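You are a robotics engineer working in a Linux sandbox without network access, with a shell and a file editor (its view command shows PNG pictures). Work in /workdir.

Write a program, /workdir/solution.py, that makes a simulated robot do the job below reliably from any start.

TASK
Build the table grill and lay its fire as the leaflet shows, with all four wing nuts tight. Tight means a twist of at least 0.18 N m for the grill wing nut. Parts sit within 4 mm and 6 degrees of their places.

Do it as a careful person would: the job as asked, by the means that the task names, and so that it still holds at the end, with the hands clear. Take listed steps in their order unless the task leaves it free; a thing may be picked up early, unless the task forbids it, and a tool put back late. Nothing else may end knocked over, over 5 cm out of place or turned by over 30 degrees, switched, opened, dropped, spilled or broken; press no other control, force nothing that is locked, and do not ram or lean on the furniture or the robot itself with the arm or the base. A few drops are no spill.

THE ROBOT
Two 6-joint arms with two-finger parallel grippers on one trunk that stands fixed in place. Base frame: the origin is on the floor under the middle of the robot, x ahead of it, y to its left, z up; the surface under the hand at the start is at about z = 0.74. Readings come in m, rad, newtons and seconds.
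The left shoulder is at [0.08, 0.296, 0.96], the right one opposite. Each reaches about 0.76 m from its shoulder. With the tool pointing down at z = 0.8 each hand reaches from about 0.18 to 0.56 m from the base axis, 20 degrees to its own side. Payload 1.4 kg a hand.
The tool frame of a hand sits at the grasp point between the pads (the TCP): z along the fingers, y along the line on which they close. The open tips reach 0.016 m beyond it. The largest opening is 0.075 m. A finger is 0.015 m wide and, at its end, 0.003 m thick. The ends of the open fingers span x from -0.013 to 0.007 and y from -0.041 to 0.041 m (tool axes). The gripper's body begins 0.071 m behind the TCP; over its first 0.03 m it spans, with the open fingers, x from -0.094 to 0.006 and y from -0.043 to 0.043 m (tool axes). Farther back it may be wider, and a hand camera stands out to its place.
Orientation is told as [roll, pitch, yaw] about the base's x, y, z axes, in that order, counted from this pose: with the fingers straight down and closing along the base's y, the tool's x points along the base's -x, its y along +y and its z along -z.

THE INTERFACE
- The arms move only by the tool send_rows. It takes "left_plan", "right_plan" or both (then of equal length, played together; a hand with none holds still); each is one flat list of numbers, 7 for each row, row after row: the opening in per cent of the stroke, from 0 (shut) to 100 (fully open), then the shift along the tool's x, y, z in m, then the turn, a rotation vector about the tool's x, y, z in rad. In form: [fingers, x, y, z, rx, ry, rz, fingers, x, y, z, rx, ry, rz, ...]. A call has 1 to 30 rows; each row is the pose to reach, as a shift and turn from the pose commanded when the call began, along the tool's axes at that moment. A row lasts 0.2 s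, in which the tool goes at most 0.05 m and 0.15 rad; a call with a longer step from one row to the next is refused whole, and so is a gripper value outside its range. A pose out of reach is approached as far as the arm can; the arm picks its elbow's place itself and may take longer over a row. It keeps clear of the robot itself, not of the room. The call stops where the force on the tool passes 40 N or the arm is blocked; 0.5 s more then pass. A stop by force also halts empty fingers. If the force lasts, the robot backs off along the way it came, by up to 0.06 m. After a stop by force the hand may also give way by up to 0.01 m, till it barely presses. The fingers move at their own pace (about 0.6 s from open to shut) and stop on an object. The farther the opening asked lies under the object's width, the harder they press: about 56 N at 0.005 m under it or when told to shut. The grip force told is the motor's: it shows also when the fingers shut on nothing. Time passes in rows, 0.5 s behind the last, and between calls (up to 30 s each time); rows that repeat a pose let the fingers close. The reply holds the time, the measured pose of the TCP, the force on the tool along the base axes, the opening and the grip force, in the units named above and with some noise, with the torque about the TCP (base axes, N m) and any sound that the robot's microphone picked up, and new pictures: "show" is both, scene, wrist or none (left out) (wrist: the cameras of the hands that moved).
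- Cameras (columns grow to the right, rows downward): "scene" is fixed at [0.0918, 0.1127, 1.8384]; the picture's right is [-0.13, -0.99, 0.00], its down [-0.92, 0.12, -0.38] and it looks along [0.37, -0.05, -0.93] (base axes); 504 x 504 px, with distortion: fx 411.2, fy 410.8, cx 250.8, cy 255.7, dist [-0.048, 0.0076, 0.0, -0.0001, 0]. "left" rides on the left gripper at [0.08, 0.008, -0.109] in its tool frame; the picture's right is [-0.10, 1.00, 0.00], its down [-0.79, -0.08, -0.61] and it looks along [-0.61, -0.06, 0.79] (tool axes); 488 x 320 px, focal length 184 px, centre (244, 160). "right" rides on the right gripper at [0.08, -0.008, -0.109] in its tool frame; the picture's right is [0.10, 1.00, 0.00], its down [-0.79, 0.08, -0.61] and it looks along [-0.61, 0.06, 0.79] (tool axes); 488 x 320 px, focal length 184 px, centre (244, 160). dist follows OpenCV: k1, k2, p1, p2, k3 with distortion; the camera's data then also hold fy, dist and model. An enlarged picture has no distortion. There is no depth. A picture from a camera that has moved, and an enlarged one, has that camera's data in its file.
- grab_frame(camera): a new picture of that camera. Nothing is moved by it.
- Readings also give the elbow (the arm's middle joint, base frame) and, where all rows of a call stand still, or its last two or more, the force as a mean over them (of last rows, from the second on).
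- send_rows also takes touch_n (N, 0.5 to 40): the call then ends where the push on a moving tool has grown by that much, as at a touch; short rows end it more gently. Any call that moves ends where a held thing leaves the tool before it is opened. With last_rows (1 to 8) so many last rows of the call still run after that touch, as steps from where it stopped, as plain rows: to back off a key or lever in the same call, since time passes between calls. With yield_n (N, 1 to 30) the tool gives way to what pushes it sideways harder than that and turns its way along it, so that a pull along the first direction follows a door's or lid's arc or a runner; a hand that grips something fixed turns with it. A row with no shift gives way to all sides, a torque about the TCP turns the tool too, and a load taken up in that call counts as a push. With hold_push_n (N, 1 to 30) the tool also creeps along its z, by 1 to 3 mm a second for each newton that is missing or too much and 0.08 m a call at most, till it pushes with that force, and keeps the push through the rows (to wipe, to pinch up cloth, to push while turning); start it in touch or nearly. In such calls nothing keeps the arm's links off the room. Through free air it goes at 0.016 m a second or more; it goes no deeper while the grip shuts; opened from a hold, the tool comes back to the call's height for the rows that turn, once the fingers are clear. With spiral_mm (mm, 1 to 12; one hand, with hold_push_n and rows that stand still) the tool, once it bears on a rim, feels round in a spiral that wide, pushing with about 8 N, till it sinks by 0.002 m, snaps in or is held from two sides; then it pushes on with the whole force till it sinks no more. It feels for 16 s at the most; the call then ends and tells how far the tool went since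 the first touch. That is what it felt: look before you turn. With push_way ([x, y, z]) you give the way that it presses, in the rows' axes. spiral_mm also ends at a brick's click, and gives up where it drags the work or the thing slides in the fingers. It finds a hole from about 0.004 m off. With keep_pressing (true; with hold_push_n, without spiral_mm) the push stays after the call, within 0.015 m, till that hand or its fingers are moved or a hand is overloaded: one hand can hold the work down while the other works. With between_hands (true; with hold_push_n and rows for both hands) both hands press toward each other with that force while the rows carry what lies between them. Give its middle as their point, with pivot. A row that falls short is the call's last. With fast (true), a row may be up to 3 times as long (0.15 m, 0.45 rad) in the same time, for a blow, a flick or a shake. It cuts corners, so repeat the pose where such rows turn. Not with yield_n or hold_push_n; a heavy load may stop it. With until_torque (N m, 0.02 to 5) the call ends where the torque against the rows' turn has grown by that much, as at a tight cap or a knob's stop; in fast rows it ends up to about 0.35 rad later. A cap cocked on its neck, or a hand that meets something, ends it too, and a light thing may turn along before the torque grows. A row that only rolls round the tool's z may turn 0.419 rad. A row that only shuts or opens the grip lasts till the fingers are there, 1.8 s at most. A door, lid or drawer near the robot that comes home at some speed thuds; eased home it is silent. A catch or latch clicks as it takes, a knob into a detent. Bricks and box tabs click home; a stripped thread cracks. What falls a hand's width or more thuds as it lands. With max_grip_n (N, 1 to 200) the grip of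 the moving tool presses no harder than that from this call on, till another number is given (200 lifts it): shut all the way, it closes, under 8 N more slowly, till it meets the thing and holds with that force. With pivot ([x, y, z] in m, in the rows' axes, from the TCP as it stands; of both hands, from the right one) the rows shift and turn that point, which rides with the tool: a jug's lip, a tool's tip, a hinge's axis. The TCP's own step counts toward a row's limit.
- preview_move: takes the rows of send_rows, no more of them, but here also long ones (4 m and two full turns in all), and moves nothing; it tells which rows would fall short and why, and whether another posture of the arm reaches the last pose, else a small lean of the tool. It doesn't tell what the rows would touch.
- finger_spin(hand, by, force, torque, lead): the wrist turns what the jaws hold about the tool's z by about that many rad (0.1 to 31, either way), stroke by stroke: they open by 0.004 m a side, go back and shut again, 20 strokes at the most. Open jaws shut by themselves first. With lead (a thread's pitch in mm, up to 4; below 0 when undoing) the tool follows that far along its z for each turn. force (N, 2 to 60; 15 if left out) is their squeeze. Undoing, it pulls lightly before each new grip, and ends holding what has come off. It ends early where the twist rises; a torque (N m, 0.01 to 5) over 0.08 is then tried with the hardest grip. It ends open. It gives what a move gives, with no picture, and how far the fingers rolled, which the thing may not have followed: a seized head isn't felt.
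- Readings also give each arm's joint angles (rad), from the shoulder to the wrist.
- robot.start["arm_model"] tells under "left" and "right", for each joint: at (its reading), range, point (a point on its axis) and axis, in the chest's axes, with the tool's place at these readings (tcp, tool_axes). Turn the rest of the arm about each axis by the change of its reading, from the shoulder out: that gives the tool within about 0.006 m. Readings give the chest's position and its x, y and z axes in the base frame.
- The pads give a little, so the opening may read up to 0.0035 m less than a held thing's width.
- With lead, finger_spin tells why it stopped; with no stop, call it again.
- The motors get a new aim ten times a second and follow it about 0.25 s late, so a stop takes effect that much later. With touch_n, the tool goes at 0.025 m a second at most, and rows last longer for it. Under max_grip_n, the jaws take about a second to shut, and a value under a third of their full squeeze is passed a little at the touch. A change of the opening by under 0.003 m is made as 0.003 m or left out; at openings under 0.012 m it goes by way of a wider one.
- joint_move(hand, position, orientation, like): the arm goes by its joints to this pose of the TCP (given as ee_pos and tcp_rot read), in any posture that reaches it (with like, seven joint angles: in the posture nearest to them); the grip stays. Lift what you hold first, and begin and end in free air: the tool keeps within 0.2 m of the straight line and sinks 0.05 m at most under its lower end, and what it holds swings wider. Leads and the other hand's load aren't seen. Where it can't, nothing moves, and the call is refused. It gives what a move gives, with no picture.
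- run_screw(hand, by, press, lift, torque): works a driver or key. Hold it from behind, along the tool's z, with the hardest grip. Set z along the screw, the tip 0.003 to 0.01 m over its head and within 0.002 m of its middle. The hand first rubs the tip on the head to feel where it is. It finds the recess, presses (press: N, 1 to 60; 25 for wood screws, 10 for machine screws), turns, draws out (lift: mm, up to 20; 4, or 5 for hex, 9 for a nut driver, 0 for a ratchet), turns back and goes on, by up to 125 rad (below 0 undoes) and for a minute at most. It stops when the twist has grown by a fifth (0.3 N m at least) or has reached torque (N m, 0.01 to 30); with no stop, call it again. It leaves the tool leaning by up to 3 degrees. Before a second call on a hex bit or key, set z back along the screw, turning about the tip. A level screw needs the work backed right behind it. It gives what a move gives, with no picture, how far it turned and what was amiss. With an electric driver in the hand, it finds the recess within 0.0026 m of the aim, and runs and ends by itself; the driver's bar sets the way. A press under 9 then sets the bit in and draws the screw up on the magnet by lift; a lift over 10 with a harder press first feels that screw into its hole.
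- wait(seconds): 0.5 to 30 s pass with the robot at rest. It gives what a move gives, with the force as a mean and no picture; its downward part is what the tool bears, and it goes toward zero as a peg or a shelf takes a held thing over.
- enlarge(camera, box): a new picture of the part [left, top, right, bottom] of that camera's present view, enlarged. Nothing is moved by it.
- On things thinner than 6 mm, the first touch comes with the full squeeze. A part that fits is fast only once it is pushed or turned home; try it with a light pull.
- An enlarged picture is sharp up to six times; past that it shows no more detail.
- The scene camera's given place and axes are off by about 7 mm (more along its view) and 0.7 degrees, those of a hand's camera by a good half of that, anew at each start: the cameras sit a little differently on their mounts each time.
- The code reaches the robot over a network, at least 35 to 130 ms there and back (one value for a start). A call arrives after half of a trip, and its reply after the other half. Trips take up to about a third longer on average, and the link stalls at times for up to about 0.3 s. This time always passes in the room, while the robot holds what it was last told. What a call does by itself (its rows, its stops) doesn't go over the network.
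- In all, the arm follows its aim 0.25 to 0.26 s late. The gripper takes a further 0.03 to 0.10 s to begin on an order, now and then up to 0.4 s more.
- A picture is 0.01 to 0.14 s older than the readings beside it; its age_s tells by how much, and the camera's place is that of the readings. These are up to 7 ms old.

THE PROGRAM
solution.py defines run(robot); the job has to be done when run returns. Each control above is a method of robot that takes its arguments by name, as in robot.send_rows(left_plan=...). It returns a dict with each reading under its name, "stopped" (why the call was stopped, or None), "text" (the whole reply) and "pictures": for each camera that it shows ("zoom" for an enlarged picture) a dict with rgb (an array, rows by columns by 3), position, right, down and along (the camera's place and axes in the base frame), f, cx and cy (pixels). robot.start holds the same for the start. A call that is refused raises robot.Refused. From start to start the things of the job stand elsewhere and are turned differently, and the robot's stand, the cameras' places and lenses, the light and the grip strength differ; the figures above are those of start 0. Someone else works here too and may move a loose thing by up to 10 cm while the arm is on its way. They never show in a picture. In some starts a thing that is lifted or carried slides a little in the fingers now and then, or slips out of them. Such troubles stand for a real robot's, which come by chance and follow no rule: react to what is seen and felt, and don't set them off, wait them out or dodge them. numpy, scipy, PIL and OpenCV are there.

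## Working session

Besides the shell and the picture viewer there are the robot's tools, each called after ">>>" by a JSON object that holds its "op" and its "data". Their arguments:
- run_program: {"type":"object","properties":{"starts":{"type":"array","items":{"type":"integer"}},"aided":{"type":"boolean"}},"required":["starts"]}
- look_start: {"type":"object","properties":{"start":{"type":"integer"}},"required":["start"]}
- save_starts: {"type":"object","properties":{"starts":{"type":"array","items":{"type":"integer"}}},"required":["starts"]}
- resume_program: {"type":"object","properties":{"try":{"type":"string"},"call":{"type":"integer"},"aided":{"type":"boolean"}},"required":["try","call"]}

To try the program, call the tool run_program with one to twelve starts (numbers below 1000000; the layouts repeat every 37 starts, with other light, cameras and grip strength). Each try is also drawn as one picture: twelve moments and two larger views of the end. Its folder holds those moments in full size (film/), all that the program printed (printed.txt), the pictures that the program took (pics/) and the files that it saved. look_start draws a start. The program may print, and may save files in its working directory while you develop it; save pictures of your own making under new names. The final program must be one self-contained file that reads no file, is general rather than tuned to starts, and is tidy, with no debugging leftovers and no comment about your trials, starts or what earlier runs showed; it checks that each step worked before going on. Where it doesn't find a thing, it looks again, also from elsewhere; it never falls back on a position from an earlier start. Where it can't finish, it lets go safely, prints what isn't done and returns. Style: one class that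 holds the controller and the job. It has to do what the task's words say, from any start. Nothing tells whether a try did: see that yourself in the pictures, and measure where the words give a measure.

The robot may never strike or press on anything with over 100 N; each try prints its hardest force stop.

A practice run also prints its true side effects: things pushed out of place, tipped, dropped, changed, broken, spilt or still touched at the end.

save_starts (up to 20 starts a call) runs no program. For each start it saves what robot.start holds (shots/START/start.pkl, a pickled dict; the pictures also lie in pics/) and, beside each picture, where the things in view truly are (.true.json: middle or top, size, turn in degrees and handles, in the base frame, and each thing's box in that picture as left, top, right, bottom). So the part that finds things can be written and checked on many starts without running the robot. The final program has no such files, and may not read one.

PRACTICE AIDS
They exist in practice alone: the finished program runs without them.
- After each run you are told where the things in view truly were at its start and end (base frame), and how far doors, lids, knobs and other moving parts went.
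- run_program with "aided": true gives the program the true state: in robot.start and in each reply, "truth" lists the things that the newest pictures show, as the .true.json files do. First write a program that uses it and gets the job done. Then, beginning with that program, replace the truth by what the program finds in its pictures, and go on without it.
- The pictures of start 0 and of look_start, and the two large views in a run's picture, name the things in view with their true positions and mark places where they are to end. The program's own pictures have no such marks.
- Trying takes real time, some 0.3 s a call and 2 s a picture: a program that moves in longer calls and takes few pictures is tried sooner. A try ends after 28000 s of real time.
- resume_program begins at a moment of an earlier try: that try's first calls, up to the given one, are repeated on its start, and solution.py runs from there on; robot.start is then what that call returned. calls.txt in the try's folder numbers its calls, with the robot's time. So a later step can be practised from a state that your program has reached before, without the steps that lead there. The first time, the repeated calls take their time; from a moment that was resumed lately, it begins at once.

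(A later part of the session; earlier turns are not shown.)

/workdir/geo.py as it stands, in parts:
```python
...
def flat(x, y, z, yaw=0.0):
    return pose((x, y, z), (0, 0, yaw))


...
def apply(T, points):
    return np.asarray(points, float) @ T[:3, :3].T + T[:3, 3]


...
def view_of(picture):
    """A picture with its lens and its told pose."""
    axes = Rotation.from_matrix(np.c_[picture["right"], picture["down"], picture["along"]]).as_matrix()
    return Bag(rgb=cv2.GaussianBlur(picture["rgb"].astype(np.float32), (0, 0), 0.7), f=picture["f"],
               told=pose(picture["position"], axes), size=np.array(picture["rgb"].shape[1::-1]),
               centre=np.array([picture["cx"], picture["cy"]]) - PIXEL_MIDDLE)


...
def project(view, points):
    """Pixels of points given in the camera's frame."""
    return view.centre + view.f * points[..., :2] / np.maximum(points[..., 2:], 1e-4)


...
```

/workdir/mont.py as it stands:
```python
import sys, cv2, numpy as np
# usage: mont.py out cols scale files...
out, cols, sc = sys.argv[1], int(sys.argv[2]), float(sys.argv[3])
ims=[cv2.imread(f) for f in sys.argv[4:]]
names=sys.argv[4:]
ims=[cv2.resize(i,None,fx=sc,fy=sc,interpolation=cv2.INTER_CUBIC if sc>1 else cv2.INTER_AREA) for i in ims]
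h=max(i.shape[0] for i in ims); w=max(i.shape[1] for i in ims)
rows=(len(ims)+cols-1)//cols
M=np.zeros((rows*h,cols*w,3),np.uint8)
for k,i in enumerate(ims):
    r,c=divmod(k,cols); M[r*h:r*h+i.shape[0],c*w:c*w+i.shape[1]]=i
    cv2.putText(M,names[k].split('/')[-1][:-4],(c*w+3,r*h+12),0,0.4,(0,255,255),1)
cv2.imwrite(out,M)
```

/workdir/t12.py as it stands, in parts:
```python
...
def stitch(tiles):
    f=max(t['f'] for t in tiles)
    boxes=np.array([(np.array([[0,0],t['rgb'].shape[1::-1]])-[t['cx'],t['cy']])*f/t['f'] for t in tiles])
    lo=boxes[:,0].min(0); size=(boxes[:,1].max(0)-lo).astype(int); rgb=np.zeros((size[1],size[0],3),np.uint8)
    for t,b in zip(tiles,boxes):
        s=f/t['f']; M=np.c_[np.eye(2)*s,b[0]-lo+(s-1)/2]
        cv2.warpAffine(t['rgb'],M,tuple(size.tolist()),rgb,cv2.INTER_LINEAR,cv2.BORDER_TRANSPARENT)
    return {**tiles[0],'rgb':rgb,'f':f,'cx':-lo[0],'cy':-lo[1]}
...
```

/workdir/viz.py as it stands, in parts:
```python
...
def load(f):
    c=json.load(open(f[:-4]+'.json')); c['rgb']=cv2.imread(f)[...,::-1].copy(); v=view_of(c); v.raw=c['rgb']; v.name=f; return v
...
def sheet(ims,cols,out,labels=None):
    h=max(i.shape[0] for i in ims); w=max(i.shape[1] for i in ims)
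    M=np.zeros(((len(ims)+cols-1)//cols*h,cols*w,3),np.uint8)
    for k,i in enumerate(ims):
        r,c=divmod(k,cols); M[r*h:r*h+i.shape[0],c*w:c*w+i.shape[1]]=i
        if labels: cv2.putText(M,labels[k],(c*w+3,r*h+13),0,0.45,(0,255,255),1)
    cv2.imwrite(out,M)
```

View /workdir/v/a.png

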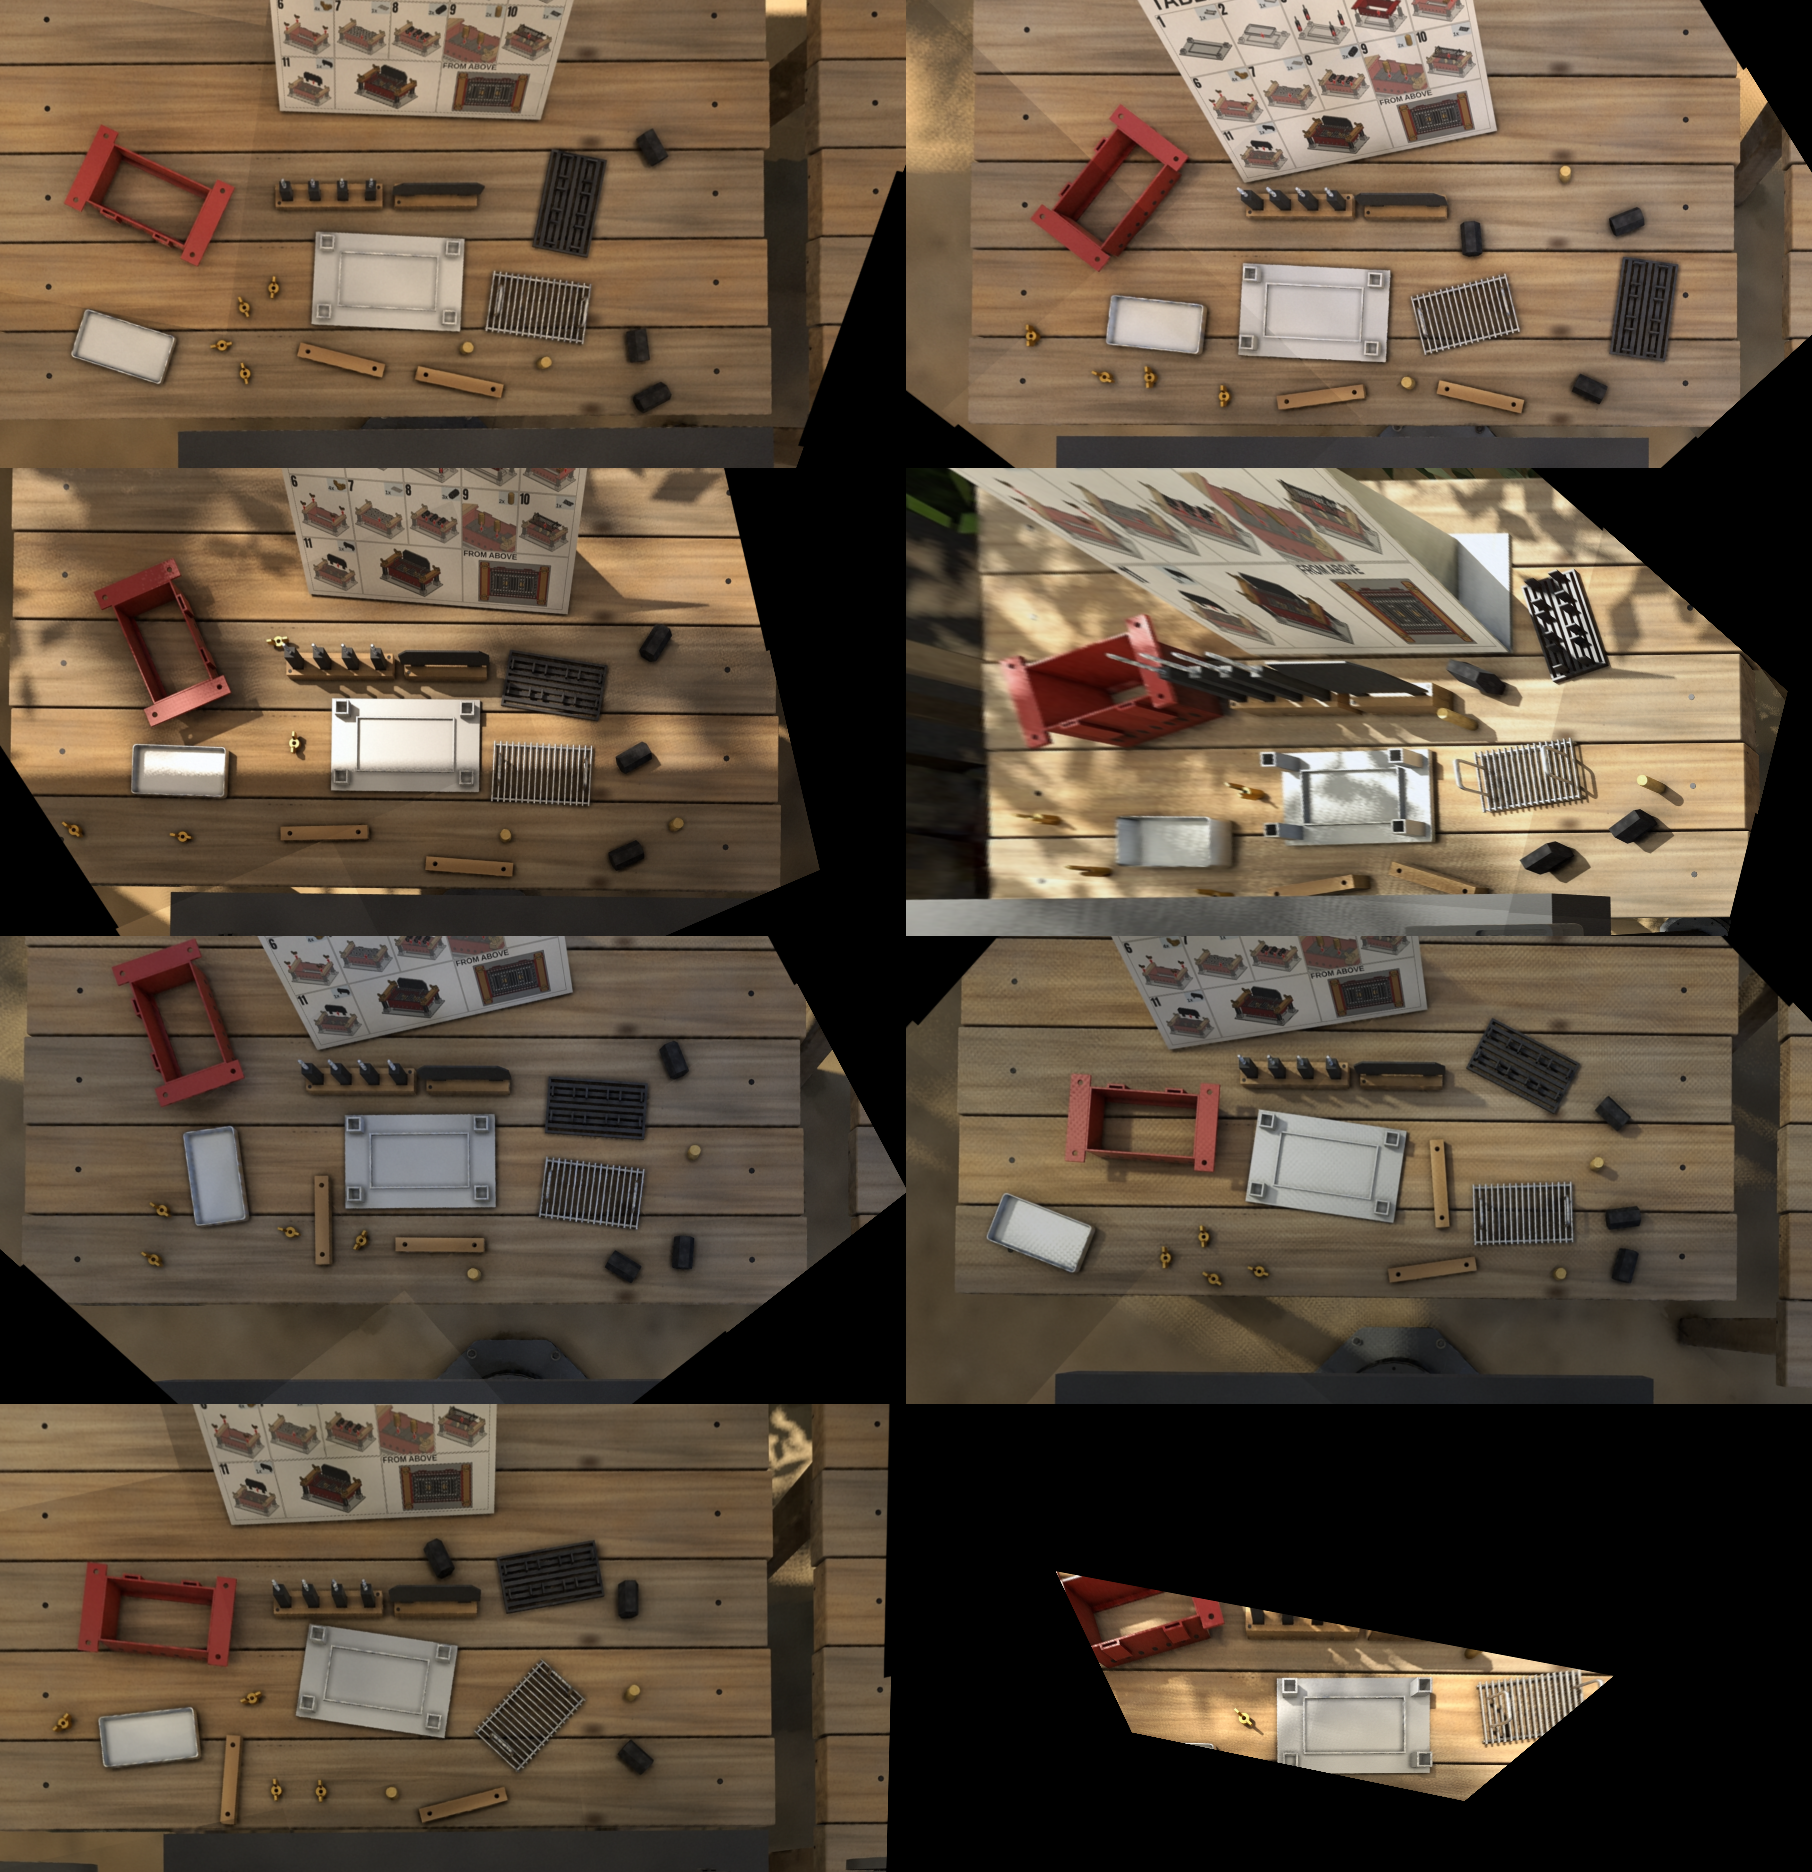

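```bash
cd /workdir; mkdir -p src; timeout 200 python3 t6.py | cut -c1-260; cat > t14.py <<'E'
from t12 import *
ims=[]
for s in (0,3,5):
    o=pickle.load(open(f'runs/011_start{s}/survey.pkl','rb')); p=stitch(o[0][1]); print(p['rgb'].shape,p['position'])
    ims.append(cv2.resize(p['rgb'][...,::-1],(730,730),interpolation=cv2.INTER_AREA))
sheet(ims,3,'v/a.png')
E
timeout 100 python3 t14.py; ls runs/008_start0/pics | grep png | tr '\n' ' '; ls runs/008_start0/film
```

```text
off mount base [1.58 1.43 1.56 5.04 7.4  4.12]
off mount base grav [1.52 1.38 1.47 4.52 6.97 4.15]
off mount base dir [1.45 1.2  1.52 4.72 7.24 3.07]
0 r [1.9 1.  1.4 3.7 5.8 4.7] [5, -30, 7, -14, 15, 14, -2, 1, 0, -3, -4, 20, 2, 0, -2, -18, 3, 1, 0, 1, 2, 0, -8, -28, -2, 0, 0, 0, -1, -1]
0 l [1.8 1.8 1.2 5.4 6.4 4.3] [-11, 11, 52, 45, -47, 11, 2, 2, 2, 5, 7, -25, 13, 3, 1, 2, -31, 1, 0, 1, -9, 26, 32, -44, -1, -1, 0, -1, 0, -1]
2 r [1.1 1.  1.2 2.9 4.4 1.9] [-3, -2, 22, 45, -2, -17, -1, 1, 0, -2, -3, -34, 8, 2, -3, -16, -7, 0, 0, 1, -7, 16, 5, -32, -3, -1, -1, -1, -1, -2]
2 l [0.8 1.5 1.5 5.  6.1 2.8] [12, 10, 9, 46, 30, -27, -4, -2, 10, -3, 2, 52, 9, -1, 1, -1, 3, -1, 0, 0, -3, 13, 7, -34, -3, -1, 0, -2, -2, -1]
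4 r [ 2.3  1.6  3.2  7.  16.4  3.9] [10, -21, -26, -13, 33, -1, -1, 3, 2, -7, -1, -10, -4, 2, -1, -22, 16, 1, 0, 1, 3, -4, -24, 8, -3, -1, 0, 1, -3, 0]
4 l [1.5 0.8 1.1 3.4 5.7 3.7] [-8, 4, 8, -35, -46, -4, 3, 0, -4, -9, 13, 7, -4, 5, 1, -5, -28, 1, 0, 2, 1, 11, 31, -4, -2, -2, 0, -1, -1, -1]
5 r [0.8 0.8 1.2 4.2 5.9 1.6] [-4, 1, 14, 9, -15, -5, -5, 0, 3, -5, -5, -10, 1, -2, -1, -8, -1, 0, 0, 0, -4, 17, 8, 5, -3, -2, -1, -2, -2, -1]
5 l [0.8 0.8 0.9 3.1 4.7 1.5] [-5, -7, 11, 7, -9, 6, -2, -3, 7, 4, 1, -1, 1, 1, 0, 10, -2, 1, 0, 0, -3, 18, 13, -8, -2, 0, 0, -1, -1, -1]
off mount base grav dir [1.38 1.15 1.46 4.32 6.91 3.04]
off mount base grav sgn dir [1.39 1.18 1.45 4.35 6.85 3.07]
off mount base grav dir lin [1.34 1.14 1.46 4.25 6.8  3.3 ]
off mount base grav dir harm [1.34 1.12 1.48 4.32 6.71 3.34]
off mount base grav dir harm harm2 [1.35 1.12 1.48 4.4  6.61 3.46]
off mount base grav dir links [1.38 1.1  1.46 4.14 6.75 2.91]
(1505, 1504, 3) [0.0918 0.1127 1.8384]
(1493, 1494, 3) [ 0.1629 -0.273   1.8772]
(1497, 1496, 3) [ 0.1296 -0.9119  1.2172]
000_left.png 000_right.png 000_scene.png 004_zoom.png 005_zoom.png 006_left.png 009_zoom.png 010_zoom.png 014_zoom.png 015_zoom.png 018_zoom.png 019_zoom.png 024_zoom.png 025_zoom.png 029_zoom.png 030_zoom.png 033_left.png 034_zoom.png 037_left.png 038_zoom.png 040_left.png 041_zoom.png 045_right.png 046_zoom.png 048_right.png 049_zoom.png 051_right.png 052_zoom.png 00_0s.png
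01_6s.png
02_6s.png
03_13s.png
04_21s.png
05_21s.png
06_26s.png
07_26s.png
08_31s.png
09_37s.png
10_37s.png
11_41s.png
```

View /workdir/v/a.png

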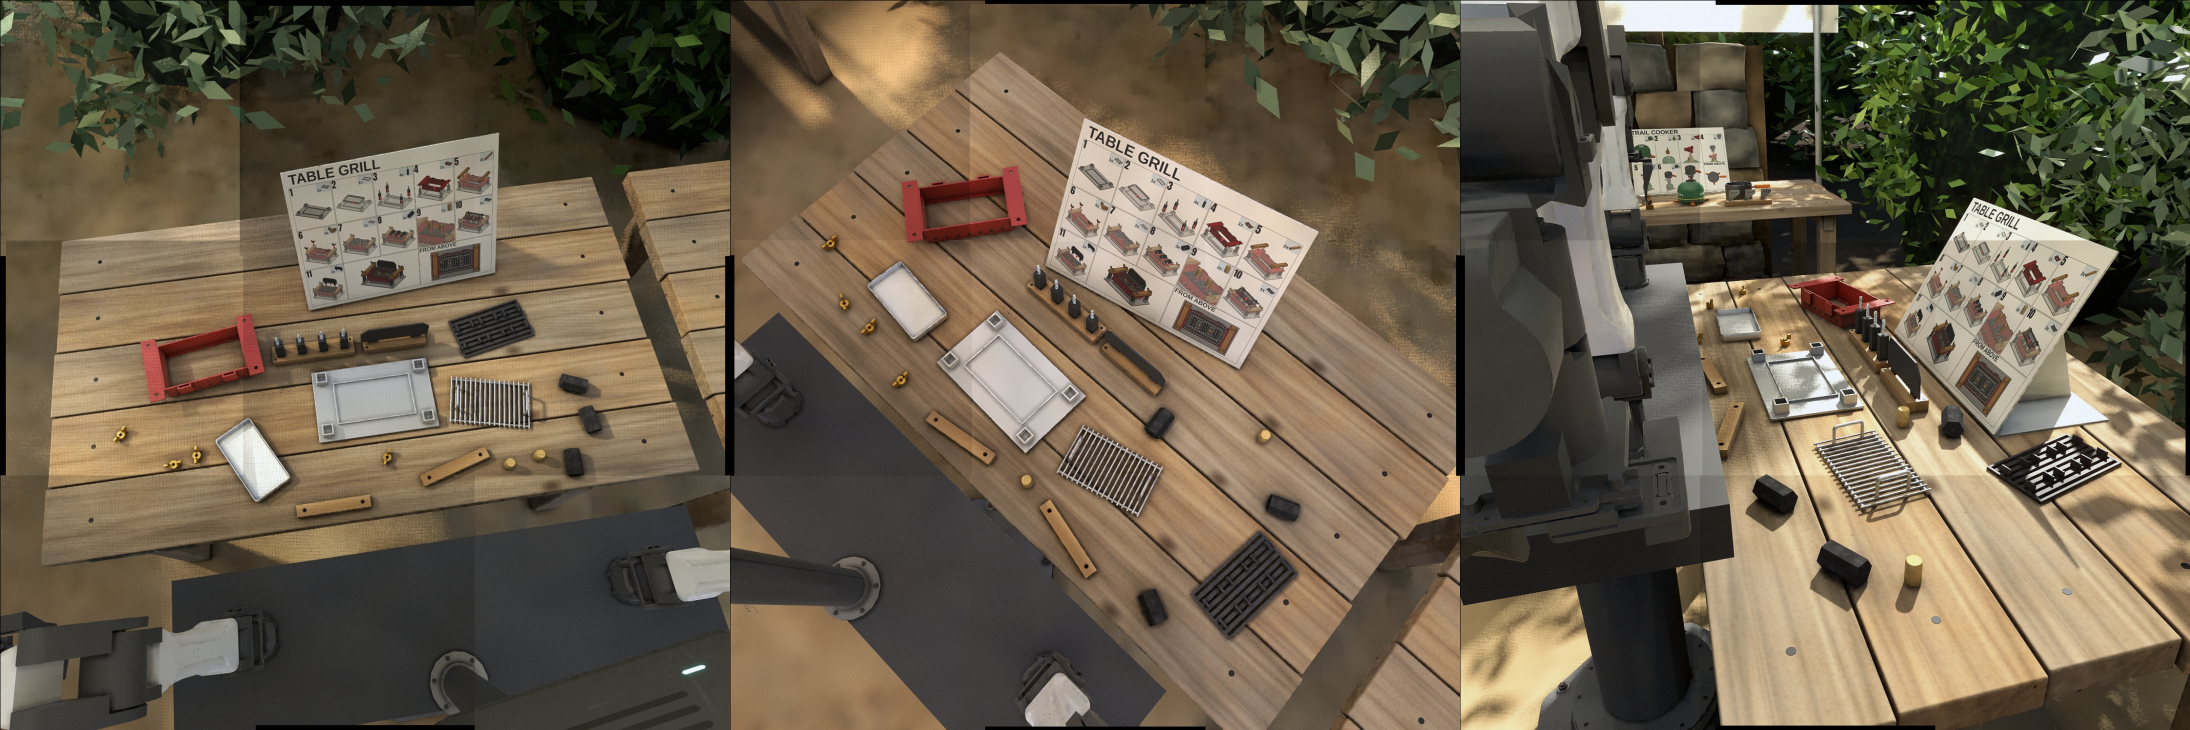

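```bash
cd /workdir; cat > t15.py <<'E'
from t12 import *
from scipy.optimize import least_squares
V={s:view_of(stitch(pickle.load(open(f'runs/011_start{s}/survey.pkl','rb'))[0][1])) for s in(0,3,5)}
C={0:[(281,172),(498,133),(310,309),(495,274)],3:[(355,118),(589,231),(316,268),(510,368)],5:[(511,198),(658,236),(433,362),(537,435)]}
def px(s,P): v=V[s]; return project(v,apply(inv(v.told),P))*730/v.size
for s in C:
    def res(p):
        w,h,l,x,y,a=p
        P=[(h*np.sin(l)*t,sg*w/2,h*np.cos(l)*t) for t in(1,0) for sg in(1,-1)]
        return (px(s,apply(flat(x,y,.743,a),P))-C[s]).ravel()
    r=least_squares(res,[.42,.3,.3,.65,.1,0]); print(s,r.x,r.fun.std())
S={0:[(172,580),(688,507)],3:[(48,313),(436,692)],5:[(222,262),(268,520)]}
r=least_squares(lambda p:np.concatenate([(px(s,[(p[0],p[1],p[2]),(p[0],-p[1],p[2])])-S[s]).ravel() for s in S]),[.13,.45,.87]); print(r.x,r.fun)
for s in range(12):
    st=pickle.load(open(f'shots/{s}/start.pkl','rb')); print(s,st['chest position'],st['arm_model']['left']['point'][0],st['arm_model']['right']['point'][0],st['left_ee_pos'],st['right_ee_pos'])
E
timeout 100 python3 t15.py; cd runs/008_start0/pics; python3 /workdir/mont.py /workdir/v/a.png 3 1.3 006_left.png 033_left.png 037_left.png 040_left.png 045_right.png ../film/03_13s.png
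```

```text
0 [ 0.4162  0.2965  0.5577  0.7039 -0.0561  0.0899] 0.5793973754390616
3 [0.4105 0.2985 0.5284 0.5979 0.0028 0.2109] 0.570291596550214
5 [ 0.2989  0.3166  0.5141  0.5296 -0.0733  0.2144] 2.361591646217739
[0.1564 0.4334 0.8439] [-10.7462   8.0898  -9.7556   9.7844   4.9037  -0.6722   8.1444  -1.1158   3.0293   3.0626   0.2515  -4.3674]
0 [0.0002, 0.0, 0.9602] [0.06, 0.3, -0.0409] [0.06, -0.3, -0.0409] [0.3134, 0.2454, 1.0079] [0.2724, -0.0332, 0.9568]
1 [0.0001, -0.0001, 0.96] [0.06, 0.3, -0.0409] [0.06, -0.3, -0.0409] [0.2292, 0.4982, 1.0148] [0.2704, -0.0311, 0.9831]
2 [-0.0, 0.0, 0.9601] [0.06, 0.3, -0.0409] [0.06, -0.3, -0.0409] [0.2875, 0.5661, 0.9586] [0.3584, -0.4783, 0.9542]
3 [-0.0001, -0.0001, 0.96] [0.06, 0.3, -0.0409] [0.06, -0.3, -0.0409] [0.2872, 0.171, 1.0272] [0.2725, -0.4481, 0.9927]
4 [-0.0, -0.0, 0.9599] [0.06, 0.3, -0.0409] [0.06, -0.3, -0.0409] [0.3109, 0.2456, 0.9548] [0.2686, -0.063, 0.9929]
5 [0.0, 0.0001, 0.96] [0.06, 0.3, -0.0409] [0.06, -0.3, -0.0409] [0.2975, 0.1564, 0.988] [0.3506, -0.1813, 0.9571]
6 [-0.0001, -0.0002, 0.96] [0.06, 0.3, -0.0409] [0.06, -0.3, -0.0409] [0.2908, 0.1658, 0.9858] [0.3222, -0.0929, 0.9565]
7 [-0.0002, -0.0001, 0.9598] [0.06, 0.3, -0.0409] [0.06, -0.3, -0.0409] [0.2865, 0.4227, 0.9524] [0.3224, -0.2256, 0.9562]
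8 [0.0001, -0.0, 0.9599] [0.06, 0.3, -0.0409] [0.06, -0.3, -0.0409] [0.2676, 0.4566, 1.0008] [0.3073, -0.1298, 0.9567]
9 [0.0, -0.0, 0.9601] [0.06, 0.3, -0.0409] [0.06, -0.3, -0.0409] [0.324, 0.3134, 0.9947] [0.3054, -0.3787, 0.9743]
10 [0.0, -0.0001, 0.9603] [0.06, 0.3, -0.0409] [0.06, -0.3, -0.0409] [0.2659, 0.4588, 0.9541] [0.359, -0.1662, 0.9558]
11 [-0.0001, 0.0, 0.96] [0.06, 0.3, -0.0409] [0.06, -0.3, -0.0409] [0.2881, 0.4172, 0.9544] [0.3108, -0.2355, 0.9891]
```

View /workdir/v/a.png

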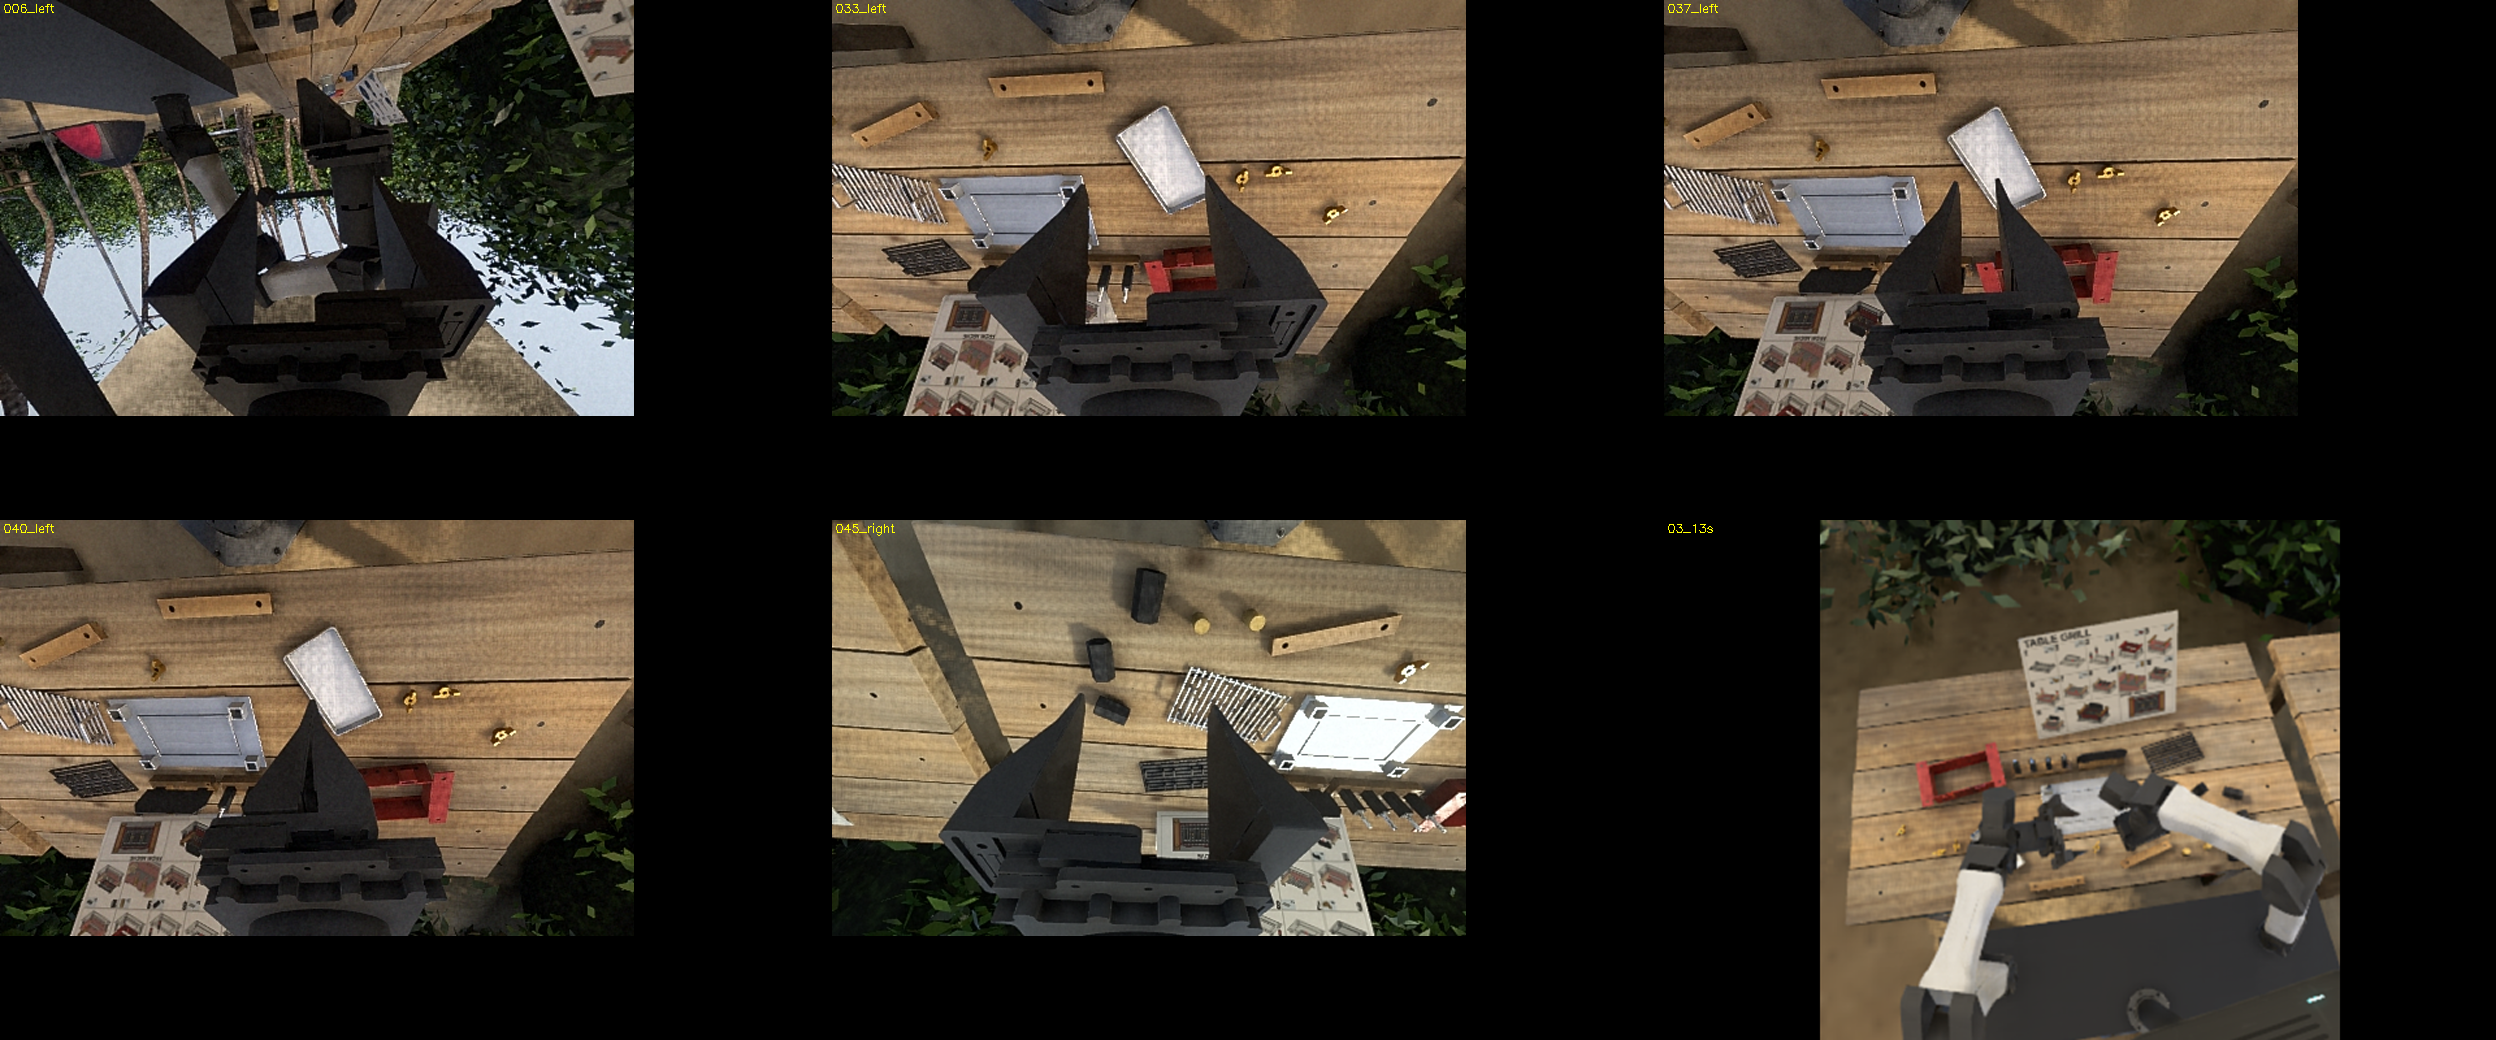

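```bash
cd /workdir; cp v/a.png v/c.png; timeout 400 python3 t9.py 2>&1 | grep -o "{.*}"
```

```text
{'f0': 7.013, 'b0': -4.584, 'u0': 3.042, 'z1': -10.802, 'f1': 7.011, 'b1': -25.731, 'u1': 7.563, 'f2': 7.93, 'b2': -56.663, 'u2': 21.038, 'i2': 4.059, 'ub1': 7.999, 'ub2': 21.519, 'c': 0.103}
```

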